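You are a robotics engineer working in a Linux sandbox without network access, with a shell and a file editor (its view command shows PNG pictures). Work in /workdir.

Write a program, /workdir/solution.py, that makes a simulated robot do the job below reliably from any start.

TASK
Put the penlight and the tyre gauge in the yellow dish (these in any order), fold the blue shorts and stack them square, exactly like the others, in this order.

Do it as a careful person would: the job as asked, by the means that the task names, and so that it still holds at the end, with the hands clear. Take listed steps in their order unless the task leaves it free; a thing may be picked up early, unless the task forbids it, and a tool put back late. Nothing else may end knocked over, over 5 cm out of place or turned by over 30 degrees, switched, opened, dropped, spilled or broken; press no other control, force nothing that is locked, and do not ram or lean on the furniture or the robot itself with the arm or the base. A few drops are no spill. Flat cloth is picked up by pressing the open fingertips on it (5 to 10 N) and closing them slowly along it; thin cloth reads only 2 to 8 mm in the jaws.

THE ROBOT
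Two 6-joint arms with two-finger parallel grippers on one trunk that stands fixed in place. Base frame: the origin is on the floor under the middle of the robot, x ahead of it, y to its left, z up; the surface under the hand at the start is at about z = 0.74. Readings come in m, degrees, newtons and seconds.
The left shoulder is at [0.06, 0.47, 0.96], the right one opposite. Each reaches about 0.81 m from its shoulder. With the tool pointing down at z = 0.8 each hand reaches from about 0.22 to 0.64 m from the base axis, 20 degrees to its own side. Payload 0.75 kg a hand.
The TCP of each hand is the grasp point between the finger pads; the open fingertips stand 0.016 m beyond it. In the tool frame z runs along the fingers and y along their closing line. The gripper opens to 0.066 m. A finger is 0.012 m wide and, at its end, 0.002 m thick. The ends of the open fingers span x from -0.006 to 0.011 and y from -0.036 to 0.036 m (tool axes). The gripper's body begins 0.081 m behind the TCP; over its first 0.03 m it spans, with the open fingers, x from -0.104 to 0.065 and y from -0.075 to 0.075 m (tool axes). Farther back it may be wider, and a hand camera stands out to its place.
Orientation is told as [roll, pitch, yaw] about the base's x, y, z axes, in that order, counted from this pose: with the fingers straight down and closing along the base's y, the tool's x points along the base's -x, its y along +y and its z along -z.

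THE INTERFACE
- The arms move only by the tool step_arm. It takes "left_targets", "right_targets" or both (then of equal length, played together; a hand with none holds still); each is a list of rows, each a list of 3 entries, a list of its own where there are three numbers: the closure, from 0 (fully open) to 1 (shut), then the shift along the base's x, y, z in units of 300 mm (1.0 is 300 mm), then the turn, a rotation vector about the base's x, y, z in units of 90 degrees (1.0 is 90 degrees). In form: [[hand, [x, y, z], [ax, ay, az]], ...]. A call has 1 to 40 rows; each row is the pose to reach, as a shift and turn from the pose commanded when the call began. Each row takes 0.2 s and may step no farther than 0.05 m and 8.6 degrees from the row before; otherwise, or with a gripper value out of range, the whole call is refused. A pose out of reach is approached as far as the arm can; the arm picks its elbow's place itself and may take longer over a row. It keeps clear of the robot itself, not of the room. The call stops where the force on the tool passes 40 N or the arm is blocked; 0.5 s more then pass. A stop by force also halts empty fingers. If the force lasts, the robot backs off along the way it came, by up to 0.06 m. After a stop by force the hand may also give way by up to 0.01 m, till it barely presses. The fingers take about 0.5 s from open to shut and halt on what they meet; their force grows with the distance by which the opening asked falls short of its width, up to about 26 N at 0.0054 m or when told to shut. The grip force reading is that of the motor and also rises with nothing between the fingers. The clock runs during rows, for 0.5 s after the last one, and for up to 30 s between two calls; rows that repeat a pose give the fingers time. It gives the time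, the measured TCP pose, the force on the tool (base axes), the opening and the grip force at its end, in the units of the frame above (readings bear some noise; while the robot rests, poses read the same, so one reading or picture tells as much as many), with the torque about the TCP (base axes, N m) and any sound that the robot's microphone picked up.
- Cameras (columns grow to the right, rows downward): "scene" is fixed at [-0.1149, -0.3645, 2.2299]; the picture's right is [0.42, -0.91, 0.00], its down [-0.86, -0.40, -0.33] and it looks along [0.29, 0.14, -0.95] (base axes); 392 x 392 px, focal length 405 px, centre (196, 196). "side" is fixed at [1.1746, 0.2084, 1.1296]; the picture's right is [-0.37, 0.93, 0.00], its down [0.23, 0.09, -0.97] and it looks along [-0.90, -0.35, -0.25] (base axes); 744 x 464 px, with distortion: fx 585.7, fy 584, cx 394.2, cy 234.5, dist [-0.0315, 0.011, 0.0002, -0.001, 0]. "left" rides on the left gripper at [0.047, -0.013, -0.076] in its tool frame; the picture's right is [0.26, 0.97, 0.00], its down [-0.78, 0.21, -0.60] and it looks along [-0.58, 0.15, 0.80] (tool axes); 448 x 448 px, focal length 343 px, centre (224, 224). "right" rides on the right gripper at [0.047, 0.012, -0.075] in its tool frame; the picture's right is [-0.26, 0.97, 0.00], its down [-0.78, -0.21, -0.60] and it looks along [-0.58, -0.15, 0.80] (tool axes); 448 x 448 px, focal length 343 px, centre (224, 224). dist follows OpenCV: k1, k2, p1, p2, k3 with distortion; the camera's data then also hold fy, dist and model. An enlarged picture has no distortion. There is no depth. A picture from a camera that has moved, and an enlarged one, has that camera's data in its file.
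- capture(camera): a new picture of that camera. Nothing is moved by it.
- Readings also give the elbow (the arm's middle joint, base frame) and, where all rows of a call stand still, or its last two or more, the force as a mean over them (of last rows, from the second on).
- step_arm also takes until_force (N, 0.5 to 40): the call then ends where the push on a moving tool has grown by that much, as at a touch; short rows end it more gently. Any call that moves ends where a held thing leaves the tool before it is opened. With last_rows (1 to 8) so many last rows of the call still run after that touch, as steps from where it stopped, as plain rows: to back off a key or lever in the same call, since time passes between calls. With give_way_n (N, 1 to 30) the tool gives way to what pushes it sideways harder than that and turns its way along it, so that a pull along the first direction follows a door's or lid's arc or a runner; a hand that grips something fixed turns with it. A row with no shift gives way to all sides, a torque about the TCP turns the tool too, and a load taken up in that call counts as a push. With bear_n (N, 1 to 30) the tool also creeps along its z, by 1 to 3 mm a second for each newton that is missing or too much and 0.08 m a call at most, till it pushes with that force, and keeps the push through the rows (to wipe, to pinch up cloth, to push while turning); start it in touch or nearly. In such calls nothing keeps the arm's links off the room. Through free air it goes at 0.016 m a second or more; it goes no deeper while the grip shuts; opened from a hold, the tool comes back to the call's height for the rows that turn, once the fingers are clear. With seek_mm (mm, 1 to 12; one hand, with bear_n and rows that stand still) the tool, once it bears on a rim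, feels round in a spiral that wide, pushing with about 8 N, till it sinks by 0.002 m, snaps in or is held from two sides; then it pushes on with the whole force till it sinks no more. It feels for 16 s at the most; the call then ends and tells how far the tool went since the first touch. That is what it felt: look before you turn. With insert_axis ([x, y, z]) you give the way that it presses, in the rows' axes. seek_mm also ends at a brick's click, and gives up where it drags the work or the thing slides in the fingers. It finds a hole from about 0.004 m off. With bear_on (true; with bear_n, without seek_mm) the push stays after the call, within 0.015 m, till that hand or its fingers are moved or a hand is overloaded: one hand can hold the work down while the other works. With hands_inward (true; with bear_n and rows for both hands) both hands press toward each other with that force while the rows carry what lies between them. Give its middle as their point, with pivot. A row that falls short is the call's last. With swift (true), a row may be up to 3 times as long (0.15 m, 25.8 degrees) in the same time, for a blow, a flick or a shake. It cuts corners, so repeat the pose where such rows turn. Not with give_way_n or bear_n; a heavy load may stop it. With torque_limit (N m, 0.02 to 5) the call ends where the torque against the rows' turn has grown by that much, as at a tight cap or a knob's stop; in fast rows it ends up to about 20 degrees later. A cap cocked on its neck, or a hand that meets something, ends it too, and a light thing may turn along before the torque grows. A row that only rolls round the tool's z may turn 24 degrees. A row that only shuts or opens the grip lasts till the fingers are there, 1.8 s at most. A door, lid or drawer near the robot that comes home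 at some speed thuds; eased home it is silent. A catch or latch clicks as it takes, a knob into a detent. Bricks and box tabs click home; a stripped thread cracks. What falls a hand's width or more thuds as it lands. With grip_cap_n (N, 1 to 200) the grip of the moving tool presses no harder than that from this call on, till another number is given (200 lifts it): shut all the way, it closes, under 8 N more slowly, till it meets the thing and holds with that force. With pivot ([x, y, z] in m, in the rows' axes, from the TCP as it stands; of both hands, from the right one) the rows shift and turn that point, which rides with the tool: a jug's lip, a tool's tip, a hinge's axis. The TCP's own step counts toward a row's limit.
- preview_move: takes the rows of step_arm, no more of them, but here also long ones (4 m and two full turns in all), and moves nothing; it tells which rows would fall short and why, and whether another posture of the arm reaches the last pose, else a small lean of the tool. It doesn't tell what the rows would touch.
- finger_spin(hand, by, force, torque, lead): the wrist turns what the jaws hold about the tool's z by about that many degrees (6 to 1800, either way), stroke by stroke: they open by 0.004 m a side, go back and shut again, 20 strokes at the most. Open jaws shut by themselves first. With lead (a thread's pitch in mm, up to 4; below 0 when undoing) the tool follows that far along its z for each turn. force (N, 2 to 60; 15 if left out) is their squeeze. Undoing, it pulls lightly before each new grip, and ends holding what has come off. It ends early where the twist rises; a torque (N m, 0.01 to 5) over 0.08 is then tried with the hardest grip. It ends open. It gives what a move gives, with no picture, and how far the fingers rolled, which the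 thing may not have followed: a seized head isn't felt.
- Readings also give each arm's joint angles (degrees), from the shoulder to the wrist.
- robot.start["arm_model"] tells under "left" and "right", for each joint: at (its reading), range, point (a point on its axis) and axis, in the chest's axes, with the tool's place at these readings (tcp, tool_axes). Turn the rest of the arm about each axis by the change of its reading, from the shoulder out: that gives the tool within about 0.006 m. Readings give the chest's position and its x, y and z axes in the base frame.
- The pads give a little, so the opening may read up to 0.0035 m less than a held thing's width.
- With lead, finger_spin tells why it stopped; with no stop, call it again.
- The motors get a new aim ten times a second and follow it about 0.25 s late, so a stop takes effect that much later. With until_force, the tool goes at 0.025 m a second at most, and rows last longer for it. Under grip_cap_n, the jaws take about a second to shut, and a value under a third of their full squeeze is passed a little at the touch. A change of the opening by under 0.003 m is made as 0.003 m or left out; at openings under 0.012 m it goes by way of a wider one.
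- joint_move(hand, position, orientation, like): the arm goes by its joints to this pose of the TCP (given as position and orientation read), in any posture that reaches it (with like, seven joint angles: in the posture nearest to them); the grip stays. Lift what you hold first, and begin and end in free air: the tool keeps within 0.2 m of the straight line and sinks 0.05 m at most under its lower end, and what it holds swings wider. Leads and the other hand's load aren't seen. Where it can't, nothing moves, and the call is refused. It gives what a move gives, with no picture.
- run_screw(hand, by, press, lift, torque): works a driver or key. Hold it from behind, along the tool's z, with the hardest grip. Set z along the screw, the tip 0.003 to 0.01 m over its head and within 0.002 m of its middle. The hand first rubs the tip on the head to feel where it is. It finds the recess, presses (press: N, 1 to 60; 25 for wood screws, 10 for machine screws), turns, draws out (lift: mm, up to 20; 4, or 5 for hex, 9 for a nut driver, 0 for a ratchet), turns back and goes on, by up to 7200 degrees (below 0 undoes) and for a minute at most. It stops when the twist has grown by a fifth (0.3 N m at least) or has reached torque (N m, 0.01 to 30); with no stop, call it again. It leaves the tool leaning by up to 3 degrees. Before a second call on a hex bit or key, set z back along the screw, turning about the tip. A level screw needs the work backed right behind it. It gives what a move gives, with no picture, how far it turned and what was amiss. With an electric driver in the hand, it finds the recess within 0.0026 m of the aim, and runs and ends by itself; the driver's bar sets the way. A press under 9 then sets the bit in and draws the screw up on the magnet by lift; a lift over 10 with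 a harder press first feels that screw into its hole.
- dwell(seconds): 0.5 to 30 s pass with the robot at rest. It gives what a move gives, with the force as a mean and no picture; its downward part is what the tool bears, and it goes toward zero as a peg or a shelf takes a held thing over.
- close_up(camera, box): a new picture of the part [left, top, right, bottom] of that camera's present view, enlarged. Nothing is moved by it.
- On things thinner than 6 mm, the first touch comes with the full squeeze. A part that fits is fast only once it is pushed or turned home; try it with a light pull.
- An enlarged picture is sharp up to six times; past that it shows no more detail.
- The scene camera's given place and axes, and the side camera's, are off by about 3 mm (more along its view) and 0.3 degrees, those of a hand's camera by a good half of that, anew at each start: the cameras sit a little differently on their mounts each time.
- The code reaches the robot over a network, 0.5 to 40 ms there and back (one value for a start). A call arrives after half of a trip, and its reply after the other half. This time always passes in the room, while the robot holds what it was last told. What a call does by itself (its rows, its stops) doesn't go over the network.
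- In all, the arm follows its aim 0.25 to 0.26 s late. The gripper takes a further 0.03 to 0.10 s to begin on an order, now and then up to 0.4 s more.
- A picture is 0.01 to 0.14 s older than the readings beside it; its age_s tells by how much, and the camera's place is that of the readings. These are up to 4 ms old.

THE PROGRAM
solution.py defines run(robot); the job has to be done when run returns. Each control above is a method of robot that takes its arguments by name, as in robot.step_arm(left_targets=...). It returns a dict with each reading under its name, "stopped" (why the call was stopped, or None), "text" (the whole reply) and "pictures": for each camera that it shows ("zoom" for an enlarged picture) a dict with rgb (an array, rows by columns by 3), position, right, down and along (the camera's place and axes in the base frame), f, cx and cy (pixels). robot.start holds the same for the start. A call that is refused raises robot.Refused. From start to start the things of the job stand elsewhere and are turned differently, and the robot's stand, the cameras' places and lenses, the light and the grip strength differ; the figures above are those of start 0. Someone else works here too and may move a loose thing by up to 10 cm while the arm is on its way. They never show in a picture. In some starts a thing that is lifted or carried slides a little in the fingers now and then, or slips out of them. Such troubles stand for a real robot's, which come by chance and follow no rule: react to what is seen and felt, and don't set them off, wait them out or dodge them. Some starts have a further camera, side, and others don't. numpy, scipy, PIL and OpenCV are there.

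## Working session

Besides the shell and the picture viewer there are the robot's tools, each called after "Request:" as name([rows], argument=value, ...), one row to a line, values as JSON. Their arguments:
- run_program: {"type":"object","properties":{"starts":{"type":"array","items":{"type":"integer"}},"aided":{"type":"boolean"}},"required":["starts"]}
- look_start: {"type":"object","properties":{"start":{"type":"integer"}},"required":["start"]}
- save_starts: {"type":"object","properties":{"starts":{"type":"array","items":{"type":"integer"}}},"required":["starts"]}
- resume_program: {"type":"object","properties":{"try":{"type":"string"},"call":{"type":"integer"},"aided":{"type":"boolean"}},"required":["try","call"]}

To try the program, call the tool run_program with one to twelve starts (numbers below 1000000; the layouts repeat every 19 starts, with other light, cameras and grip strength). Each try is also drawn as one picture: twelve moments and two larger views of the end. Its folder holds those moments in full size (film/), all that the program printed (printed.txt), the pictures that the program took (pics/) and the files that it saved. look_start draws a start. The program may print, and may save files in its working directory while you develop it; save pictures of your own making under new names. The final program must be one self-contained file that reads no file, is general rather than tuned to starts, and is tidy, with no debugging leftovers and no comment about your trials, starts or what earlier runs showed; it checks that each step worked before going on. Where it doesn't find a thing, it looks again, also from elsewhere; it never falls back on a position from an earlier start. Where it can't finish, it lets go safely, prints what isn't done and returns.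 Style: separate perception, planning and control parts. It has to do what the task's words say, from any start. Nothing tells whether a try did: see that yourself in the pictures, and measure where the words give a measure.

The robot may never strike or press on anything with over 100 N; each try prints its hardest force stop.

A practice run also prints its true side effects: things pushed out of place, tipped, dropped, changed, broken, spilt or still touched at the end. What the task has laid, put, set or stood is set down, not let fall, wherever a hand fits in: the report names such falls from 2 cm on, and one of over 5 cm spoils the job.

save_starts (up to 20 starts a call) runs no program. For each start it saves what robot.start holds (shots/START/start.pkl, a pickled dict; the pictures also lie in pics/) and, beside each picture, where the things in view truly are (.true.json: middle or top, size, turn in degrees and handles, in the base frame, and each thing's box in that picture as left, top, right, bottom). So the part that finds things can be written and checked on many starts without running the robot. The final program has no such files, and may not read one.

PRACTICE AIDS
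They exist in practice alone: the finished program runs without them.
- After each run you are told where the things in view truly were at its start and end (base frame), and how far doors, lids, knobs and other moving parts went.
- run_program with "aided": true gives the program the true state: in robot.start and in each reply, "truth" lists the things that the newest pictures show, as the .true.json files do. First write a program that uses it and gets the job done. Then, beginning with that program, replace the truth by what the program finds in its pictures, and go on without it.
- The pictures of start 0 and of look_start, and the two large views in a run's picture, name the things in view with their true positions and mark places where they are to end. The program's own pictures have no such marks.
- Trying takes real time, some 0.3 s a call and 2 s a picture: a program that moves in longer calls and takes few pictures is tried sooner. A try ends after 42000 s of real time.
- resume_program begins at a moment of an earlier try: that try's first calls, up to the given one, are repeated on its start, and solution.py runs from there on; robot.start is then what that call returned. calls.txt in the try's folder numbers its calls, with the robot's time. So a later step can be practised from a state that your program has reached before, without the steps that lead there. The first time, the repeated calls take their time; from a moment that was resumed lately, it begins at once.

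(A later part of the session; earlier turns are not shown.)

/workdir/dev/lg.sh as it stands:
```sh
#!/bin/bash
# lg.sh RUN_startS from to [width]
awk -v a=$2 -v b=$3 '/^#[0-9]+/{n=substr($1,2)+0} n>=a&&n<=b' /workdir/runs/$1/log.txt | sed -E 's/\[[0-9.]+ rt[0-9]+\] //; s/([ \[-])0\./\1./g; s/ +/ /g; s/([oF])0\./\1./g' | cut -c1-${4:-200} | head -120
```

Request:
run_program(starts=[317,318,325,309,401,407,412,420,426,403,406,414], aided=true)

```text
start 317: the program ran to its end; ended at 392 s after 287 calls; force stops 0; side effects: work shorts pile was pushed out of place; work shorts is still touched; picture: runs/043_start317/film.png
truly, at the start (base frame, m): penlight middle [0.425, 0.517, 0.751], turned -106.0 degrees; yellow dish inside top [0.42, -0.37, 0.744], turned -90.0 degrees; tyre gauge middle [0.37, 0.393, 0.749], turned 66.0 degrees; blue shorts middle [0.624, 0.47, 0.777], its own corners (two of the hem, then the upper outer ends) [[0.609, 0.426, 0.745], [0.74, 0.422, 0.745], [0.748, 0.526, 0.75], [0.603, 0.566, 0.746]], the middle of its top edge [0.701, 0.483, 0.745], 18% lying open; grey laundry tray middle [0.645, 0.475, 0.762], turned -6.0 degrees
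truly, at the end (base frame, m): penlight middle [0.401, -0.378, 0.755], turned -88.0 degrees; yellow dish inside top [0.42, -0.37, 0.744], turned -90.0 degrees; tyre gauge middle [0.435, -0.362, 0.753], turned 90.0 degrees; blue shorts middle [0.455, -0.041, 0.748], its own corners (two of the hem, then the upper outer ends) [[0.582, -0.278, 0.757], [0.536, -0.311, 0.759], [0.539, 0.164, 0.775], [0.5, 0.19, 0.745]], the middle of its top edge [0.376, 0.206, 0.748], 45% lying open; yellow dish middle [0.42, -0.37, 0.752], turned -90.0 degrees; folded blue shorts middle [0.717, -0.484, 0.764], turned -90.0 degrees; folded blue shorts middle [0.709, -0.485, 0.748], turned -93.0 degrees
ERR KeyError('dev cap')

start 318: the program ran to its end; ended at 378 s after 268 calls; force stops 0; side effects: work shorts is still touched; picture: runs/043_start318/film.png
truly, at the start (base frame, m): penlight middle [0.311, 0.447, 0.751], turned -97.0 degrees; yellow dish inside top [0.32, -0.57, 0.744], turned -90.0 degrees; tyre gauge middle [0.282, 0.133, 0.749], turned 89.0 degrees; blue shorts middle [0.481, 0.196, 0.777], its own corners (two of the hem, then the upper outer ends) [[0.486, 0.149, 0.745], [0.606, 0.201, 0.745], [0.57, 0.299, 0.75], [0.422, 0.274, 0.746]], the middle of its top edge [0.546, 0.24, 0.745], 18% lying open; grey laundry tray middle [0.498, 0.209, 0.762], turned 19.0 degrees
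truly, at the end (base frame, m): penlight middle [0.302, -0.568, 0.755], turned -83.0 degrees; yellow dish inside top [0.32, -0.57, 0.744], turned -90.0 degrees; tyre gauge middle [0.335, -0.555, 0.753], turned 93.0 degrees; blue shorts middle [0.726, 0.009, 0.964], its own corners (two of the hem, then the upper outer ends) [[0.781, -0.122, 0.886], [0.729, -0.12, 0.871], [0.783, -0.033, 0.848], [0.736, -0.016, 0.824]], the middle of its top edge [0.774, 0.126, 0.842], 10% lying open
ERR KeyError('dev cap')

start 325: the program ran to its end; ended at 441 s after 318 calls; force stops 0; side effects: work shorts pile was pushed out of place; work shorts is still touched; picture: runs/043_start325/film.png
truly, at the start (base frame, m): penlight middle [0.461, 0.478, 0.751], turned 80.0 degrees; yellow dish inside top [0.42, -0.37, 0.744], turned -90.0 degrees; tyre gauge middle [0.399, 0.481, 0.749], turned -108.0 degrees; blue shorts middle [0.644, 0.415, 0.777], its own corners (two of the hem, then the upper outer ends) [[0.632, 0.37, 0.745], [0.762, 0.375, 0.745], [0.764, 0.48, 0.75], [0.617, 0.51, 0.746]], the middle of its top edge [0.72, 0.434, 0.745], 18% lying open; grey laundry tray middle [0.665, 0.421, 0.762], turned -2.0 degrees
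truly, at the end (base frame, m): penlight middle [0.399, -0.356, 0.755], turned 83.0 degrees; yellow dish inside top [0.42, -0.37, 0.744], turned -90.0 degrees; tyre gauge middle [0.431, -0.367, 0.753], turned -92.0 degrees; blue shorts middle [0.472, -0.047, 0.747], its own corners (two of the hem, then the upper outer ends) [[0.613, -0.269, 0.745], [0.599, -0.305, 0.757], [0.554, 0.169, 0.76], [0.49, 0.188, 0.751]], the middle of its top edge [0.379, 0.189, 0.752], 49% lying open; yellow dish middle [0.42, -0.37, 0.752], turned -90.0 degrees; folded blue shorts middle [0.666, -0.484, 0.748], turned -94.0 degrees; folded blue shorts middle [0.675, -0.484, 0.764], turned -91.0 degrees
ERR KeyError('dev cap')

start 309: the program ran to its end; ended at 378 s after 261 calls; force stops 0; side effects: work shorts pile was pushed out of place; work shorts is still touched; picture: runs/043_start309/film.png
truly, at the start (base frame, m): penlight middle [0.288, 0.385, 0.751], turned 64.0 degrees; yellow dish inside top [0.27, -0.42, 0.744], turned -90.0 degrees; tyre gauge middle [0.374, 0.292, 0.749], turned 168.0 degrees; blue shorts middle [0.468, 0.465, 0.777], its own corners (two of the hem, then the upper outer ends) [[0.458, 0.42, 0.745], [0.588, 0.431, 0.745], [0.585, 0.535, 0.75], [0.437, 0.558, 0.746]], the middle of its top edge [0.543, 0.487, 0.745], 18% lying open; grey laundry tray middle [0.489, 0.472, 0.762], turned 1.0 degrees; folded blue shorts middle [0.504, -0.313, 0.764], turned -65.0 degrees; folded blue shorts middle [0.487, -0.301, 0.748], turned -68.0 degrees
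truly, at the end (base frame, m): penlight middle [0.255, -0.408, 0.755], turned 69.0 degrees; yellow dish inside top [0.27, -0.42, 0.744], turned -90.0 degrees; tyre gauge middle [0.288, -0.411, 0.753], turned 82.0 degrees; blue shorts middle [0.351, 0.206, 0.752], its own corners (two of the hem, then the upper outer ends) [[0.44, 0.064, 0.744], [0.426, 0.061, 0.741], [0.483, 0.197, 0.795], [0.489, 0.21, 0.753]], the middle of its top edge [0.472, 0.348, 0.755], 29% lying open; grey laundry tray middle [0.478, 0.55, 0.762], turned -4.0 degrees
ERR KeyError('dev cap')

start 401: the program ran to its end; ended at 398 s after 281 calls; force stops 0; side effects: work shorts pile was pushed out of place; work shorts is still touched; picture: runs/043_start401/film.png
truly, at the start (base frame, m): penlight middle [0.461, 0.478, 0.751], turned 80.0 degrees; yellow dish inside top [0.42, -0.37, 0.744], turned -90.0 degrees; tyre gauge middle [0.399, 0.481, 0.749], turned -108.0 degrees; blue shorts middle [0.644, 0.415, 0.777], its own corners (two of the hem, then the upper outer ends) [[0.632, 0.37, 0.745], [0.762, 0.375, 0.745], [0.764, 0.48, 0.75], [0.617, 0.51, 0.746]], the middle of its top edge [0.72, 0.434, 0.745], 18% lying open
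truly, at the end (base frame, m): penlight middle [0.4, -0.358, 0.755], turned 82.0 degrees; yellow dish inside top [0.42, -0.37, 0.744], turned -90.0 degrees; tyre gauge middle [0.432, -0.373, 0.753], turned -92.0 degrees; blue shorts middle [0.429, 0.005, 0.752], its own corners (two of the hem, then the upper outer ends) [[0.518, -0.134, 0.755], [0.472, -0.127, 0.758], [0.56, -0.027, 0.793], [0.578, 0.007, 0.758]], the middle of its top edge [0.56, 0.142, 0.758], 27% lying open; yellow dish middle [0.42, -0.37, 0.752], turned -90.0 degrees
ERR KeyError('dev cap')

start 407: the program ran to its end; ended at 550 s after 410 calls; force stops 0; side effects: work shorts pile was pushed out of place; picture: runs/043_start407/film.png
truly, at the start (base frame, m): penlight middle [0.438, 0.425, 0.751], turned 111.0 degrees; yellow dish inside top [0.42, -0.37, 0.744], turned -90.0 degrees; tyre gauge middle [0.399, 0.305, 0.749], turned 105.0 degrees; blue shorts middle [0.621, 0.473, 0.777], its own corners (two of the hem, then the upper outer ends) [[0.609, 0.428, 0.745], [0.739, 0.432, 0.745], [0.741, 0.537, 0.75], [0.594, 0.567, 0.746]], the middle of its top edge [0.697, 0.491, 0.745], 18% lying open; grey laundry tray middle [0.642, 0.478, 0.762], turned -2.0 degrees
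truly, at the end (base frame, m): penlight middle [0.412, -0.012, 0.752], turned 92.0 degrees; yellow dish inside top [0.42, -0.37, 0.744], turned -90.0 degrees; tyre gauge middle [0.4, -0.345, 0.753], turned 87.0 degrees; blue shorts middle [0.458, -0.044, 0.75], its own corners (two of the hem, then the upper outer ends) [[0.591, -0.267, 0.764], [0.559, -0.3, 0.752], [0.551, 0.162, 0.752], [0.496, 0.198, 0.747]], the middle of its top edge [0.382, 0.196, 0.753], 47% lying open; yellow dish middle [0.42, -0.37, 0.752], turned -90.0 degrees
Not done: the penlight is not in the dish (the penlight does not get into the dish).
ERR KeyError('dev cap')

start 412: the program ran to its end; ended at 408 s after 283 calls; force stops 0; side effects: work shorts pile was pushed out of place; work shorts is still touched; picture: runs/043_start412/film.png
truly, at the start (base frame, m): penlight middle [0.425, 0.517, 0.751], turned -106.0 degrees; yellow dish inside top [0.42, -0.37, 0.744], turned -90.0 degrees; tyre gauge middle [0.37, 0.393, 0.749], turned 66.0 degrees; blue shorts middle [0.624, 0.47, 0.777], its own corners (two of the hem, then the upper outer ends) [[0.609, 0.426, 0.745], [0.74, 0.422, 0.745], [0.748, 0.526, 0.75], [0.603, 0.566, 0.746]], the middle of its top edge [0.701, 0.483, 0.745], 18% lying open
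truly, at the end (base frame, m): penlight middle [0.399, -0.386, 0.755], turned -88.0 degrees; yellow dish inside top [0.42, -0.37, 0.744], turned -90.0 degrees; tyre gauge middle [0.433, -0.372, 0.753], turned 91.0 degrees; blue shorts middle [0.478, -0.037, 0.747], its own corners (two of the hem, then the upper outer ends) [[0.621, -0.274, 0.748], [0.616, -0.265, 0.772], [0.543, 0.188, 0.755], [0.508, 0.192, 0.751]], the middle of its top edge [0.368, 0.199, 0.752], 48% lying open; yellow dish middle [0.42, -0.37, 0.752], turned -90.0 degrees; folded blue shorts middle [0.704, -0.475, 0.748], turned -96.0 degrees; folded blue shorts middle [0.713, -0.478, 0.764], turned -93.0 degrees
ERR KeyError('dev cap')

start 420: the program ran to its end; ended at 400 s after 282 calls; force stops 0; side effects: work shorts pile was pushed out of place; work shorts is still touched; picture: runs/043_start420/film.png
truly, at the start (base frame, m): penlight middle [0.461, 0.478, 0.751], turned 80.0 degrees; yellow dish inside top [0.42, -0.37, 0.744], turned -90.0 degrees; tyre gauge middle [0.399, 0.481, 0.749], turned -108.0 degrees; blue shorts middle [0.644, 0.415, 0.777], its own corners (two of the hem, then the upper outer ends) [[0.632, 0.37, 0.745], [0.762, 0.375, 0.745], [0.764, 0.48, 0.75], [0.617, 0.51, 0.746]], the middle of its top edge [0.72, 0.434, 0.745], 18% lying open
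truly, at the end (base frame, m): penlight middle [0.396, -0.355, 0.755], turned 80.0 degrees; yellow dish inside top [0.419, -0.37, 0.744], turned -90.0 degrees; tyre gauge middle [0.429, -0.368, 0.753], turned -92.0 degrees; blue shorts middle [0.487, -0.062, 0.757], its own corners (two of the hem, then the upper outer ends) [[0.565, -0.276, 0.741], [0.588, -0.248, 0.77], [0.55, 0.135, 0.745], [0.529, 0.105, 0.741]], the middle of its top edge [0.618, 0.072, 0.759], 45% lying open; yellow dish middle [0.419, -0.37, 0.752], turned -90.0 degrees; folded blue shorts middle [0.665, -0.485, 0.748], turned -91.0 degrees; folded blue shorts middle [0.672, -0.482, 0.764], turned -89.0 degrees
ERR KeyError('dev cap')

start 426: the program ran to its end; ended at 386 s after 268 calls; force stops 0; side effects: work shorts pile was pushed out of place; work shorts is still touched; picture: runs/043_start426/film.png
truly, at the start (base frame, m): penlight middle [0.439, 0.425, 0.751], turned 111.0 degrees; yellow dish inside top [0.42, -0.37, 0.744], turned -90.0 degrees; tyre gauge middle [0.399, 0.305, 0.749], turned 105.0 degrees; blue shorts middle [0.621, 0.473, 0.777], its own corners (two of the hem, then the upper outer ends) [[0.609, 0.428, 0.745], [0.74, 0.432, 0.745], [0.742, 0.537, 0.75], [0.594, 0.567, 0.746]], the middle of its top edge [0.697, 0.49, 0.745], 18% lying open; grey laundry tray middle [0.642, 0.478, 0.762], turned -2.0 degrees
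truly, at the end (base frame, m): penlight middle [0.399, -0.353, 0.755], turned 88.0 degrees; yellow dish inside top [0.42, -0.37, 0.744], turned -90.0 degrees; tyre gauge middle [0.433, -0.356, 0.753], turned 88.0 degrees; blue shorts middle [0.459, -0.039, 0.747], its own corners (two of the hem, then the upper outer ends) [[0.592, -0.273, 0.753], [0.551, -0.292, 0.753], [0.528, 0.171, 0.781], [0.502, 0.188, 0.76]], the middle of its top edge [0.37, 0.197, 0.752], 47% lying open; yellow dish middle [0.42, -0.37, 0.752], turned -90.0 degrees
ERR KeyError('dev cap')

start 403: the program ran to its end; ended at 410 s after 279 calls; force stops 0; side effects: work shorts is still touched; picture: runs/043_start403/film.png
truly, at the start (base frame, m): penlight middle [0.352, 0.516, 0.751], turned 118.0 degrees; yellow dish inside top [0.37, -0.42, 0.744], turned -90.0 degrees; tyre gauge middle [0.527, 0.224, 0.749], turned -26.0 degrees; blue shorts middle [0.59, 0.456, 0.777], its own corners (two of the hem, then the upper outer ends) [[0.587, 0.41, 0.745], [0.714, 0.441, 0.745], [0.694, 0.544, 0.75], [0.544, 0.543, 0.746]], the middle of its top edge [0.66, 0.49, 0.745], 18% lying open
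truly, at the end (base frame, m): penlight middle [0.344, -0.4, 0.755], turned 94.0 degrees; yellow dish inside top [0.367, -0.42, 0.744], turned -90.0 degrees; tyre gauge middle [0.379, -0.42, 0.753], turned -86.0 degrees; blue shorts middle [0.476, 0.072, 0.749], its own corners (two of the hem, then the upper outer ends) [[0.264, 0.303, 0.737], [0.361, -0.179, 0.747], [0.661, -0.08, 0.749], [0.616, 0.257, 0.746]], the middle of its top edge [0.635, 0.079, 0.742], 64% lying open
ERR KeyError('dev cap')

start 406: the program ran to its end; ended at 396 s after 273 calls; force stops 0; side effects: work shorts is still touched; picture: runs/043_start406/film.png
truly, at the start (base frame, m): penlight middle [0.384, 0.471, 0.751], turned -126.0 degrees; yellow dish inside top [0.37, -0.52, 0.744], turned -90.0 degrees; tyre gauge middle [0.381, 0.287, 0.749], turned 149.0 degrees; blue shorts middle [0.6, 0.296, 0.777], its own corners (two of the hem, then the upper outer ends) [[0.58, 0.254, 0.745], [0.709, 0.236, 0.745], [0.73, 0.338, 0.75], [0.59, 0.394, 0.746]], the middle of its top edge [0.678, 0.3, 0.745], 18% lying open; grey laundry tray middle [0.621, 0.298, 0.762], turned -12.0 degrees
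truly, at the end (base frame, m): penlight middle [0.348, -0.528, 0.755], turned -90.0 degrees; yellow dish inside top [0.37, -0.52, 0.744], turned -90.0 degrees; tyre gauge middle [0.381, -0.51, 0.753], turned 89.0 degrees; blue shorts middle [0.726, -0.003, 0.967], its own corners (two of the hem, then the upper outer ends) [[0.739, -0.087, 0.879], [0.704, -0.095, 0.889], [0.799, -0.029, 0.859], [0.769, -0.046, 0.822]], the middle of its top edge [0.808, 0.086, 0.842], 11% lying open
ERR KeyError('dev cap')

start 414: the program ran to its end; ended at 380 s after 261 calls; force stops 0; side effects: work shorts is still touched; picture: runs/043_start414/film.png
truly, at the start (base frame, m): penlight middle [0.379, 0.395, 0.751], turned -77.0 degrees; yellow dish inside top [0.37, -0.42, 0.744], turned -90.0 degrees; tyre gauge middle [0.548, 0.2, 0.749], turned -18.0 degrees; blue shorts middle [0.594, 0.459, 0.777], its own corners (two of the hem, then the upper outer ends) [[0.583, 0.414, 0.745], [0.714, 0.424, 0.745], [0.711, 0.529, 0.75], [0.563, 0.553, 0.746]], the middle of its top edge [0.669, 0.481, 0.745], 18% lying open; grey laundry tray middle [0.614, 0.466, 0.762], turned 1.0 degrees; yellow dish middle [0.37, -0.42, 0.752], turned -90.0 degrees
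truly, at the end (base frame, m): penlight middle [0.356, -0.424, 0.755], turned -95.0 degrees; yellow dish inside top [0.376, -0.42, 0.744], turned -90.0 degrees; tyre gauge middle [0.39, -0.413, 0.753], turned -100.0 degrees; blue shorts middle [0.739, 0.009, 0.97], its own corners (two of the hem, then the upper outer ends) [[0.776, -0.101, 0.909], [0.751, -0.124, 0.903], [0.805, -0.04, 0.838], [0.758, 0.013, 0.81]], the middle of its top edge [0.798, 0.123, 0.835], 12% lying open
ERR KeyError('dev cap')
```

```bash
cd /workdir; python3 dev/t_hm.py '043_start*'; grep -E "find_thing penlight|shut<pick_up|SETBACK" runs/043_start407/log.txt | head -40 | cut -c1-170; for s in runs/043_start*; do echo $s $(grep -E "^STAGE|SETBACK" $s/log.txt | cut -d' ' -f2- | tr '\n' ' '); grep "measure_pack" $s/log.txt; done; dev/lg.sh 043_start403 235 285 150 | tail -50
```

```text
309#223 0.004 (286,286 y76 g14)  (290,283 y81 g15)  pinch0.0101
318#231 0.004 (292,290 y68 g14)  (278,279 y70 g14)  pinch0.0038
325#286 0.006 (370,366 y53 g20)  (377,370 y48 g23)  close0.0505 close0.051 close0.0508 (382,372 y41 g0)  pinch0.0037
401#242 0.004 (372,368 y76 g18)  (378,371 y81 g19)  pinch0.0032
406#238 0.005 (306,296 y76 g18)  (312,300 y85 g15)  pinch0.0036
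412#250 0.003 (352,348 y62 g22)  (350,346 y60 g25)  close0.0494 close0.0499 close0.0468 (353,345 y60 g0)  pinch0.0039
414#226 0.004 (304,300 y50 g14)  (306,300 y62 g15)  pinch0.0036
420#245 0.008 (382,358 y41 g32)  (398,369 y42 g27)  close0.0474 close0.047 close0.0466 (396,370 y33 g0)  pinch0.0044
426#231 0.004 (378,374 y39 g16)  (387,377 y22 g21)  pinch0.0025 put_b0.05 put_b0.0503 (377,383 y24 g0)  pinch0.0047
   = find_thing penlight Box(F([0.449 0.421] -69.8) 0.067x0.027)
   = find_thing penlight Box(F([0.432 0.431] -68.6) 0.065x0.025)
#16 [14.3 rt19] shut<pick_up | l [0.435 0.432 0.756] e[3 2 3] F[ 3  1 10] o0.0241 g26 y-70 t1
   = find_thing penlight Box(F([0.436 0.027] -81.9) 0.065x0.027)
   = find_thing penlight Box(F([0.429 0.015] -81.9) 0.069x0.025)
#37 [42.3 rt49] shut<pick_up | l [0.429 0.015 0.759] e[ 1  3 -4] F[0 2 3] o0.0231 g26 y-82 t4
   = find_thing penlight Box(F([ 0.44  -0.006] -90.0) 0.064x0.026)
   = find_thing penlight Box(F([ 0.435 -0.02 ] -90.0) 0.071x0.024)
#59 [69.4 rt78] shut<pick_up | l [ 0.436 -0.015  0.761] e[ 2  3 -4] F[ 5 -5  6] o0.0241 g26 y-90 t16
   = find_thing penlight Box(F([ 0.44  -0.009] -90.0) 0.064x0.026)
   = find_thing penlight Box(F([ 0.434 -0.022] -90.0) 0.071x0.025)
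#86 [101.0 rt110] shut<pick_up | l [ 0.437 -0.016  0.761] e[ 2  3 -2] F[-2  3  3] o0.0234 g26 y-90 t16
   = find_thing penlight Box(F([ 0.438 -0.007] -90.0) 0.064x0.026)
   = find_thing penlight Box(F([ 0.434 -0.022] -87.6) 0.072x0.025)
#113 [132.1 rt144] shut<pick_up | l [ 0.434 -0.018  0.762] e[ 0  2 -3] F[1 0 2] o0.0234 g26 y-90 t16
   = find_thing penlight Box(F([ 0.438 -0.003] -87.5) 0.064x0.026)
   = find_thing penlight Box(F([ 0.432 -0.017] -90.0) 0.071x0.025)
#139 [163.0 rt177] shut<pick_up | l [ 0.433 -0.012  0.761] e[ 0  3 -5] F[1 0 3] o0.0241 g26 y-87 t16
   = find_thing penlight Box(F([ 0.44  -0.007] -90.0) 0.064x0.026)
   = find_thing penlight Box(F([ 0.434 -0.021] -90.0) 0.072x0.025)
#162 [191.9 rt206] shut<pick_up | l [ 0.437 -0.014  0.761] e[ 0  3 -3] F[-3  5  2] o0.0234 g26 y-90 t16
   = find_thing penlight Box(F([ 0.438 -0.007] -90.0) 0.064x0.026)
   = find_thing penlight Box(F([ 0.433 -0.022] -87.1) 0.072x0.025)
#188 [222.7 rt241] shut<pick_up | l [ 0.433 -0.017  0.762] e[-3  1 -4] F[0 0 0] o0.0234 g27 y-90 t16
SETBACK the penlight does not get into the dish
   = find_thing penlight Box(F([ 0.44  -0.004] -90.0) 0.064x0.026)
#212 [251.1 rt271] shut<pick_up | l [0.405 0.301 0.757] e[1 0 4] F[3 0 9] o0.0248 g26 y-75 t1
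   = find_thing penlight Box(F([ 0.44  -0.006] -90.0) 0.066x0.026)
#233 [277.4 rt299] shut<pick_up | r [ 0.436 -0.112  0.755] e[-2 -3  9] F[ 0 -1  5] o0.0248 g26 y88 t2
   = find_thing penlight Box(F([ 0.44  -0.005] -90.0) 0.064x0.026)
runs/043_start309 room corner tail trail trail drawin ends ended True hung lay flat line halved
runs/043_start317 room corner tail trail trail drawin ends ended True hung lay flat line
runs/043_start318 room corner tail trail trail drawin ends ended True hung lay flat line halved
runs/043_start325 room corner tail trail trail drawin ends ended True hung lay flat line halved
runs/043_start401 room corner tail trail trail drawin ends ended True hung lay flat line halved
runs/043_start403 room corner tail trail trail drawin ends ended False retake retaken tail trail drawin ends ended True hung lay flat
runs/043_start406 room corner tail trail trail drawin ends ended True hung lay flat line halved
runs/043_start407 the penlight does not get into the dish room corner tail trail trail drawin ends ended True hung lay flat line halved
runs/043_start412 room corner tail trail trail drawin ends ended True hung lay flat line halved
runs/043_start414 room corner tail trail trail drawin ends ended True hung lay flat line halved
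runs/043_start420 room corner tail trail trail drawin ends ended True hung lay flat line halved
runs/043_start426 room corner tail trail trail drawin ends ended True hung lay flat line halved
 try: step()
 ~~~~^^
 File "solution.py", line 2496, in w
 v=f(s,*a,**k)
 File "solution.py", line 2360, in fold_and_stack
 reason = self.attempt(self.fold) or self.attempt(lambda: self.stack(stacking))
 ~~~~~~~~~~~~^^^^^^^^^^^
 File "solution.py", line 2510, in attempt
 v=_att(s,st)
 File "solution.py", line 2346, in attempt
 step()
 ~~~~^^
 File "solution.py", line 2507, in st
 try: step()
 ~~~~^^
 File "solution.py", line 2373, in fold
 self.folder.halve(self.folder.lay_flat())
 ~~~~~~~~~~~~~~~~~^^^^^^^^^^^^^^^^^^^^^^^^
 File "solution.py", line 2496, in w
 v=f(s,*a,**k)
 File "solution.py", line 2205, in halve
 self.take_centre_line(waist)
 ~~~~~~~~~~~~~~~~~~~~~^^^^^^^
 File "solution.py", line 2496, in w
 v=f(s,*a,**k)
 File "solution.py", line 2199, in take_centre_line
 self.take_waist_middle(edge, waist.angle, max(LENGTH - .02 - distance(edge, corners.mean(axis=0)), .0))
 ~~~~~~~~~~~~~~~~~~~~~~^^^^^^^^^^^^^^^^^^^^^^^^^^^^^^^^^^^^^^^^^^^^^^^^^^^^^^^^^^^^^^^^^^^^^^^^^^^^^^^^^^^
 File "solution.py", line 2173, in take_waist_middle
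 if hands.pinch({"left": point}, TWO_LAYERS, level=not again):
 ~~~~~~~~~~~^^^^^^^^^^^^^^^^^^^^^^^^^^^^^^^^^^^^^^^^^^^^^^
 File "solution.py", line 1421, in pinch
 self.press({hand: points[hand] for hand in thin}, force + again, level and not again)
 ~~~~~~~~~~^^^^^^^^^^^^^^^^^^^^^^^^^^^^^^^^^^^^^^^^^^^^^^^^^^^^^^^^^^^^^^^^^^^^^^^^^^^
 File "solution.py", line 1383, in press
 self._roll_level(points, angle)
 ~~~~~~~~~~~~~~~~^^^^^^^^^^^^^^^
 File "solution.py", line 1408, in _roll_level
 arms.move({hand: Goal(arms.aim[hand].position + lifts[hand]) for hand in goals}, raised, raised, goals, step=0.025)
 ~~~~~~~~~^^^^^^^^^^^^^^^^^^^^^^^^^^^^^^^^^^^^^^^^^^^^^^^^^^^^^^^^^^^^^^^^^^^^^^^^^^^^^^^^^^^^^^^^^^^^^^^^^^^^^^^^^^
 File "solution.py", line 1213, in move
 return all(self._play(rows[first:first + 40], options) for first in range(0, len(rows), 40))
 File "solution.py", line 1213, in <genexpr>
 return all(self._play(rows[first:first + 40], options) for first in range(0, len(rows), 40))
 ~~~~~~~~~~^^^^^^^^^^^^^^^^^^^^^^^^^^^^^^^^^
 File "solution.py", line 2528, in pl
 if time.time()-T0>CAP: raise KeyError('dev cap')
 ^^^^^^^^^^^^^^^^^^^^^^^^^
KeyError: 'dev cap'
```

```bash
cd /workdir; python3 dev/stages.py 043 250 6 line:zoom:0 halved:zoom:0 | tail -3; sed -n '/^def posture/,/^def /p' src/a_geometry.py | head -40
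```

```text
def posture(hand, position, axes):
    """The arm's elbow and wrist at a tool pose, and how many degrees are left to its nearest limit."""
    wrist = np.asarray(position) - WRIST * axes[..., 2]
    offset = wrist - SHOULDER[hand]
    out, up = np.hypot(offset[..., 0], offset[..., 1]), offset[..., 2]
    stretch = np.hypot(out, up)
    cosine = (UPPER_ARM ** 2 + stretch ** 2 - FOREARM ** 2) / (2 * UPPER_ARM * stretch)
    upper = np.arctan2(out, up) - np.arccos(np.clip(cosine, -1, 1))
    fore = np.arctan2(out - UPPER_ARM * np.sin(upper), up - UPPER_ARM * np.cos(upper))
    radial = offset * [1, 1, 0] / out[..., None]
    across = np.cross(UP, radial)
    along = radial * np.sin(fore)[..., None] + UP * np.cos(fore)[..., None]
    local = np.stack([np.cross(across, along), across, along], -2) @ axes
    bend = np.degrees(np.arccos(np.clip(local[..., 2, 2], -1, 1)))
    twist = np.degrees(np.arctan2(local[..., 1, 2], local[..., 0, 2]))
    roll = np.degrees(np.arctan2(local[..., 2, 1], -local[..., 2, 0]))
    shoulder = np.degrees(upper) - 11.3
    slack = np.min([(0.603 - stretch) / 0.002, 70 - shoulder, 175 - np.degrees(fore) + shoulder,
                    126 - bend, bend - 12, 110 - np.abs(twist), 168 - np.abs(roll)], axis=0)
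    elbow = SHOULDER[hand] + UPPER_ARM * (radial * np.sin(upper)[..., None] + UP * np.cos(upper)[..., None])
    return Posture(slack, roll, elbow, wrist)


def arm_balls(hand, position, axes):
```

```bash
cd /workdir; cat dev/final.sh; grep -n "def picking_hand" -A22 src/a_plans.py; grep -n "def relay_place" -A28 src/a_plans.py; grep -n "picking_hand\|relay" src/*.py
```

```text
#!/bin/bash
cd /workdir; cat src/a_geometry.py src/a_plans.py src/b_*.py src/c_control.py src/d_*.py src/e_job.py > solution.py; python3 -m py_compile solution.py
21:def picking_hand(thing):
22-    return "right" if distance(thing.frame.origin, SHOULDER["right"]) < 0.595 else "left"
23-
24-
25-def relay_place(table, tray, neighbour):
26-    """A free place near the table's edge that both hands reach."""
27-    places = [np.array([max(table.near + x, 0.32), y]) for x in (0.09, 0.12) for y in np.arange(-0.1, 0.06, 0.02)]
28-
29-    def cost(place):
30-        crowding = 0.3 * (touches(tray, place, 0.06) + touches(neighbour, place, 0.06))
31-        return max(distance(place, SHOULDER["left"]), distance(place, SHOULDER["right"]) + 0.02) + crowding
32-
33-    return Frame(min(places, key=cost), 90.0)
34-
35-
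36-def raking(point):
37-    """The path that rakes a thing away from the robot's platform; where the fingers do not fit behind it, they drag it."""
38-    return [at((x, point[1]), TABLE + 0.006) for x in (max(point[0] - 0.03, PLATFORM_EDGE + 0.011), 0.275)]
39-
40-
41-def way_past(tray, start, end):
42-    """Points on the straight way between two others, drawn towards the robot where the tray stands in it."""
43-    points = [(start + share * (end - start))[:2] for share in SHARES]
25:def relay_place(table, tray, neighbour):
26-    """A free place near the table's edge that both hands reach."""
27-    places = [np.array([max(table.near + x, 0.32), y]) for x in (0.09, 0.12) for y in np.arange(-0.1, 0.06, 0.02)]
28-
29-    def cost(place):
30-        crowding = 0.3 * (touches(tray, place, 0.06) + touches(neighbour, place, 0.06))
31-        return max(distance(place, SHOULDER["left"]), distance(place, SHOULDER["right"]) + 0.02) + crowding
32-
33-    return Frame(min(places, key=cost), 90.0)
34-
35-
36-def raking(point):
37-    """The path that rakes a thing away from the robot's platform; where the fingers do not fit behind it, they drag it."""
38-    return [at((x, point[1]), TABLE + 0.006) for x in (max(point[0] - 0.03, PLATFORM_EDGE + 0.011), 0.275)]
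39-
40-
41-def way_past(tray, start, end):
42-    """Points on the straight way between two others, drawn towards the robot where the tray stands in it."""
43-    points = [(start + share * (end - start))[:2] for share in SHARES]
44-    for point in points:
45-        while touches(tray, point, 0.05) and point[0] > 0.25:
46-            point[0] -= 0.01
47-    return points
48-
49-
50-def tray_aside(table, tray):
51-    """The nearest place for the tray that leaves room for the shorts and keeps them in the left hand's reach."""
52-    rim = Frame(np.zeros(2), tray.frame.angle).world(along_outline(rectangle(tray.length, tray.width), 0.02))
53-    steps = np.stack(np.meshgrid(np.arange(0, 0.36, 0.01), np.arange(0, 0.36, 0.01)), -1).reshape(-1, 2)
src/a_plans.py:21:def picking_hand(thing):
src/a_plans.py:25:def relay_place(table, tray, neighbour):
src/d_things.py:154:            hand = picking_hand(thing)
src/d_things.py:158:                relay = relay_place(self.workplace.table, self.workplace.tray, neighbour)
src/d_things.py:160:                    self.set_down(hand, relay)
src/d_things.py:162:                    self.lay_in(name, dish, place_in_dish(dish, neighbour), relay)
src/d_things.py:215:    def lay_in(self, name, dish, offset, relay):
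src/d_things.py:229:        self.set_down("right", relay)
```

```bash
cd /workdir; cat src/e_job.py | head -220
```

```text
# ----------------------------------------------------------------------------
# The job as a whole
# ----------------------------------------------------------------------------

class Job:
    """Does the steps in their order, and leaves the pile and the tray where they were."""

    FOLDING_TRIES = 20
    # Seconds of real time after which the folding is not begun anew.
    PATIENCE = 10000.0

    def __init__(self, robot):
        self.began = time.monotonic()
        self.workplace = Workplace(robot)
        self.tidier = Tidier(self.workplace)
        self.spreader = Spreader(self.workplace)
        self.folder = Folder(self.workplace)
        self.tray_home = self.workplace.look_at_tray().frame
        self.pile_home = self.workplace.look_at_pile()
        self.pile_fetched = False
        self.stacked = False

    def steps(self):
        return [
            ("the penlight is not in the dish", lambda: self.tidier.put_in_dish("penlight", "tyre gauge")),
            ("the tyre gauge is not in the dish", lambda: self.tidier.put_in_dish("tyre gauge", "penlight")),
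            ("the shorts are not folded and stacked", self.fold_and_stack),
            ("the pile is not back in its place", self.return_pile),
            ("the tray is not back in its place", self.return_tray),
            ("the dish does not hold both things at the end", self.check_dish),
        ]

    def attempt(self, step):
        """Does a step, and gives the reason if it fails."""
        try:
            step()
        except (Setback, self.workplace.arms.robot.Refused) as failure:
            return str(failure)
        except (ValueError, IndexError):
            return "a picture does not show what it should"
        return None

    def fold_and_stack(self):
        workplace = self.workplace
        self.tidier.slide_tray(tray_aside(workplace.table, workplace.look_at_tray()))
        dish = workplace.look_for("dish")
        aside, stacking = pile_aside(workplace.table, workplace.look_at_pile(), dish), stacking_place(workplace.table, dish)
        self.tidier.slide_pile(aside, 0.03)
        for tries_left in reversed(range(self.FOLDING_TRIES)):
            reason = self.attempt(self.fold) or self.attempt(lambda: self.stack(stacking))
            if reason is None:
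                return
            last = not tries_left or time.monotonic() - self.began > self.PATIENCE
            if self.pile_fetched and not (last and self.stacked):
                self.make_room(aside)
            if last:
                self.spreader.put_down()
                raise Setback(reason)
            print(f"Folding anew: {reason}.")

    def fold(self):
        self.spreader.take_waistband()
        self.folder.halve(self.folder.lay_flat())
        self.folder.fold_across()

    def stack(self, stacking):
        """Brings the pile to where both hands reach over it, and lays the folded shorts on it."""
        folder = self.folder
        pack, hold = folder.set_aside(stacking)
        self.pile_fetched = True
        self.workplace.look_at_pile()
        self.tidier.slide_pile(stacking, 0.02)
        folder.lay_on_pile(pack, hold)
        self.stacked = True
        folder.check_stack()

    def make_room(self, aside):
        """Parts the shorts from the pile, and moves the pile out of their way again."""
        if self.workplace.loose_corner is None:
            self.spreader.take_off_pile()
        else:
            self.workplace.hands.leave_lying()
        self.stacked = False
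        self.workplace.look_at_pile()
        self.tidier.slide_pile(aside, 0.03)
        self.pile_fetched = False

    def return_pile(self):
        self.workplace.look_at_pile()
        if self.stacked:
            self.tidier.push_stack(self.pile_home)
        else:
            self.tidier.slide_pile(self.pile_home, 0.025)

    def return_tray(self):
        if not self.stacked and not touches(self.workplace.tray, self.workplace.find_shorts(), 0.0):
            raise Setback("the shorts lie in its way")
        self.tidier.slide_tray(self.tray_home)

    def check_dish(self):
        self.tidier.put_in_dish("penlight", "tyre gauge")
        self.tidier.put_in_dish("tyre gauge", "penlight")

    def clear_hands(self):
        """Sets down whatever is still held, and takes the hands away."""
        arms, hands = self.workplace.arms, self.workplace.hands
        for hand in HANDS:
            if arms.aim[hand].closure > 0.94:
                if arms.opening(hand) > EMPTY:
                    point = hands.fingertips(hand)
                    arms.shift({hand: (self.workplace.ground(point) + 0.02 - point[2]) * UP}, step=0.03)
                hands.let_go(hand, 0.02)
        arms.park()


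def run(robot):
    try:
        job = Job(robot)
    except (Setback, robot.Refused) as failure:
        print(f"Nothing is done: {failure}.")
        return
    for shortcoming, step in job.steps():
        reason = job.attempt(step)
        job.attempt(job.clear_hands)
        if reason:
            print(f"Not done: {shortcoming} ({reason}).")
```

```bash
cd /workdir; sed -n 135,235p src/d_things.py; sed -n 1,22p src/a_plans.py; grep -n "^SHOULDER" src/*.py; cat dev/ft26.py | head -60; cat dev/mk.sh
```

```text
            cloth = largest_patch(view.grown(view.coloured("blue") & view.within(view.centre, 0.2), -0.01))
        if view.area(cloth) < 0.004:
            raise Setback("the shorts are not to be seen")
        return view.points[cloth].mean(axis=0)


class Tidier:
    """Puts the small things in the dish and shifts the tray."""

    def __init__(self, workplace):
        self.workplace = workplace
        self.arms, self.hands, self.cameras = workplace.arms, workplace.hands, workplace.cameras

    def put_in_dish(self, name, other):
        """Works on until the thing is seen in the dish; the left hand passes on what the right cannot reach."""
        for _ in range(8):
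            thing, dish, neighbour = map(self.workplace.look_for, (name, "dish", other))
            if lies_in(thing, dish):
                return
            hand = picking_hand(thing)
            if thing.frame.origin[0] < PLATFORM_EDGE + 0.055:
                self.hands.push(hand, *raking(thing.frame.origin), tips_first=False)
            elif self.pick_up(hand, name, thing.frame):
                relay = relay_place(self.workplace.table, self.workplace.tray, neighbour)
                if hand == "left":
                    self.set_down(hand, relay)
                else:
                    self.lay_in(name, dish, place_in_dish(dish, neighbour), relay)
            self.workplace.last_seen[name] = self.arms.position(hand)[:2]
        raise Setback(f"the {name} does not get into the dish")

    def pick_up(self, hand, name, frame):
        ground = self.workplace.ground(frame.origin)
        for _ in range(3):
            self.hands.hover({hand: Pinch(at(frame.origin, ground), frame.angle + 90, 0.052, 45)}, height=0.06, setback=0.025)
            seen = find_thing(self.cameras.hand_view(hand, frame.origin, 0.16, ground + LOOKS[name].height), name)
            if seen is None:
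                return False
            moved = distance(seen.frame.origin, frame.origin) > 0.022 or abs(wrapped(seen.frame.angle - frame.angle, 180)) > 12
            frame = seen.frame
            if not moved:
                break
        if not moved and self.hands.lower(hand, at(frame.origin, ground)) < 0.012:
            self.hands.shut([hand])
            if self.hands.holds_thing(hand):
                self.arms.shift({hand: 0.05 * UP}, step=0.025)
                if self.hands.holds_thing(hand):
                    return True
        self.hands.let_go(hand)
        return False

    def carry(self, hand, frame, rise=0.0):
        """Carries the held thing low over the table to a place, and tells whether it is still held."""
        arms, point = self.arms, at(frame.origin, TABLE + 0.045 + rise)
        axes, cost = pinch_options(hand, point, frame.angle + 90, 0, tilt=tilt_of(arms.axes(hand)))
        axes = arms.orient({hand: point}, {hand: (axes, cost + 0.06 * angle_between(axes, arms.axes(hand)))})[hand]
        goal = Goal(point - FINGERTIP * axes[:, 2], axes)
        points = way_past(self.workplace.tray, arms.aim[hand].position, goal.position)
        poses = poses_along(hand, arms.aim[hand], goal, points, TABLE + 0.05 + rise + FINGERTIP)
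        if arms.move(*({hand: pose} for pose in poses)) and self.hands.holds_thing(hand):
            return True
        if self.hands.holds_thing(hand):
            self.hands.lower(hand, at(arms.position(hand), TABLE + 0.004))
        self.hands.let_go(hand)
        return False

    def set_down(self, hand, frame):
        if self.carry(hand, frame):
            self.hands.lower(hand, at(frame.origin, TABLE + 0.003))
            self.hands.let_go(hand, 0.025)

    def carry_to_dish(self, name, frame):
        """Carries the held thing low over the dish; higher over its rim only if it has swung down in the fingers."""
        before = self.cameras.held_patch("right", name)
        if not self.carry("right", Frame(frame.origin + (0, 0.13), frame.angle)):
            return False
        rise = 0.03 * (likeness(before, self.cameras.held_patch("right", name)) < 0.7)
        self.arms.shift({"right": rise * UP})
        return self.carry("right", frame, rise)

    def lay_in(self, name, dish, offset, relay):
        """Lays the held thing in the dish, or back on the table if the dish has gone."""
        for _ in range(3):
            if not self.carry_to_dish(name, Frame(dish.frame.world(offset), dish.frame.angle)):
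                return
            view = self.cameras.hand_view("right", dish.frame.origin, 0.15, TABLE + LOOKS["dish"].height, 0.0015, True)
            frame = refind_dish(view, dish)
            if frame is None:
                break
            along, across = dish.frame.local(frame.origin)
            if abs(along) < 0.045 and abs(across) < 0.02:
                self.hands.lower("right", at(dish.frame.world(offset + (0, across)), TABLE + 0.009))
                return self.hands.let_go("right")
            dish = dish._replace(frame=frame)
        self.set_down("right", relay)

    def slide_tray(self, goal):
        """Slides the tray to a place by one of its walls."""
        arms, hands = self.arms, self.hands
        for attempt in range(6):
            tray = self.workplace.look_at_tray()


# ----------------------------------------------------------------------------
# Planning: places for the rigid things
# ----------------------------------------------------------------------------

def touches(box, point, margin):
    return bool((np.abs(box.frame.local(point)) < np.array([box.length, box.width]) / 2 + margin).all())


def beside_wall(tray, point, margin=0.03):
    """Whether a pinch at this point might catch the tray."""
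    return touches(tray, point, margin) and not touches(tray, point, -margin)


def lies_in(thing, dish):
    ends = thing.frame.world([(-thing.length / 2, 0), (thing.length / 2, 0)])
    return all(touches(dish, end, -0.005) for end in ends)


def picking_hand(thing):
    return "right" if distance(thing.frame.origin, SHOULDER["right"]) < 0.595 else "left"
src/a_geometry.py:20:SHOULDER = {"left": np.array([0.06, 0.47, 0.96]), "right": np.array([0.06, -0.47, 0.96])}
exec(open('/workdir/dev/fake.py').read())
import pickle; PILES=pickle.load(open('/workdir/dev/piles.pkl','rb'))
TR={2:(.665,.421,-2),4:(.6,.48,8),8:(.64,.48,0),13:(.645,.47,-6)}
for i in (map(int,sys.argv[1:]) if sys.argv[1:] else range(19)):
    f=Fake(i); r=Spy(f); log('=====',i); T=truth(i); w=Workplace(r); dish=Box(Frame(np.array(T['yellow dish inside']['top'][:2]),90.),.15,.104)
    t=T.get('grey laundry tray'); t=(*t['centre'][:2],t['yaw']) if t else TR[i]; tray=Box(Frame(np.array(t[:2]),t[2]),.3,.23); g=tray_aside(w.table,tray)
    w.tray=home=tray; w.pile=Frame(*PILES[i]); a=w.arms; Td=Tidier(w); w.look_for=lambda n:dish
    def las(*x,**k): a.park(); return None,None
    w.look_at_shorts=las
    seq=iter([tray,tray._replace(frame=g)]); w.look_at_tray=lambda:next(seq); tray=tray._replace(frame=g)
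    def lp(goal=None): a.park(); w.pile=goal or w.pile; return w.pile
    w.look_at_pile=lp; tip_near=lambda v,p,r=0:Tip(p,None,1); line=FOLDING_LINE; pa=pile_aside(w.table,w.pile,dish); E=[]; times={}
    def go(name,fn):
        log('STAGE',name); t0=f.t
        try: return fn()
        except Exception as ex:
            import traceback; E.append(name+':'+repr(ex)+str([l.name for l in traceback.extract_tb(ex.__traceback__)][2:5]))
        finally: times[name]=round(f.t-t0)
    def things():
        nb=Box(Frame(np.array([.5,.3]),0),.07,.02); rel=relay_place(w.table,home,nb); w.cameras.held_patch=lambda *x:np.random.rand(9,9)>.5*(i%2)
        hh=w.hands.holds_thing; w.hands.holds_thing=lambda h:True
        w.hands.hover({'left':Pinch(at((.35,.3),TABLE),30,.052,45)}); Td.set_down('left',rel); a.park(); w.hands.hover({'right':Pinch(at(rel.origin,TABLE),rel.angle+90,.052,45)})
        assert picking_hand(Box(rel,.07,.02))=='right'; assert Td.carry_to_dish('penlight',dish.frame); times['relay']=rel.origin.round(2); w.hands.holds_thing=hh; a.park()
    go('things',things)
    go('room',lambda:(Td.slide_tray(g),Td.slide_pile(pa,0.03))); F=Folder(w); SP=Spreader(w); w.tray=tray
    class V:
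        def coloured(s,c): return None
    w.cameras.hand_view=lambda *x,**k:V()
    def corner():
        p=at(tray.frame.world((-0.04,0.085)),0.747); w.hands.hover({'left':Pinch(p,t[2]+90,0.045,10)},height=0.05); assert w.hands.snatch('left',p)
    go('corner',corner)
    SP.second_corner=lambda:Tip(a.position('left')[:2]+(0.115,-0.075),direction(160),1)
    spans={0.395:iter([0.36,0.335,0.335,0.335,0.335]),0.6:iter([0.47,0.61,0.61,0.61,0.61,.61,.61,.61])}
    def stretch(l,p=0):
        v=next(spans[l]) if l in spans else {0.45:0.41,0.26:0.205}.get(l)
        if v:
            ap=unit(a.position('left')-a.position('right')); d=(v-w.hands.span())/2; a.shift({h:d*SIDE[h]*ap for h in HANDS})
        return v
    w.hands.stretch=stretch
    SP.take_first_corner=lambda:None
    w.beside_pile=lambda v:True; w.on_table=lambda v:True
    ys=iter([None,0.2,0.05,0.05,0.05,0.0,None,None,None,0.0,-0.05,0.1,None,None,0.05,-0.1,0.0,0,0,0,0,0,0,0,0,0,0,0,0])
    SH=itertools.cycle([.6,.6,.6,.6,.7])
    def ft(v,c,way):
        y=next(ys); return None if y is None else Tip(np.array([max(0.36,F.near+0.1),-way[1]*y]),-np.array(way),next(SH))
    farthest_tip=ft; sd=1 if i%2 else -1
    E1={h:np.array([(0.6,0.64,0.68)[i%3]+0.02*SIDE[h]*sd,0.02*sd+trail_past(tray).origin[1]+0.18*SIDE[h]]) for h in HANDS}
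    TB=iter([False,True]*9); trails_broadly=lambda *x:next(TB); trailing_corner=lambda *x:Tip(np.array([F.front+0.12,0.2*sd]),unit((0.7,-0.7*sd)),.7); waistband_ends=lambda *x:E1
    class TV: points=np.array([[[0.2 if i%3 else 0.45,0]]])
    def lat(): a.park(); return TV(),np.array([[True]])
    SP.look_at_trail=lat
    go('spread',SP.take_waistband)
    gaps=iter([None,.12,.12,.06,.03,.06,.06,.04,.01,.01,.01,.01,.01,.01,.01,.01,.01,.01])
    def ih(v,c,g):
        x=next(gaps)
        return x and np.array([(max(F.near+.03,.29)+.02*(i%4),line-x/2),(max(F.near+.03,.29)+.02*(i%4)+.02*(i%3-1),line+x/2)])
    inner_hem_corners=refind_hem_corners=ih
    waist=go('flat',F.lay_flat)
    edge_point=lambda v,c,fr,*x:fr.world((0.005,0))
    def retake(tag):
#!/bin/bash
cd /workdir; cat src/a_geometry.py src/a_plans.py src/b_*.py src/c_control.py src/d_*.py src/e_job.py dev/dbg.py dev/ids.py dev/$1 dev/wrap.py > solution.py; python3 -m py_compile solution.py
```

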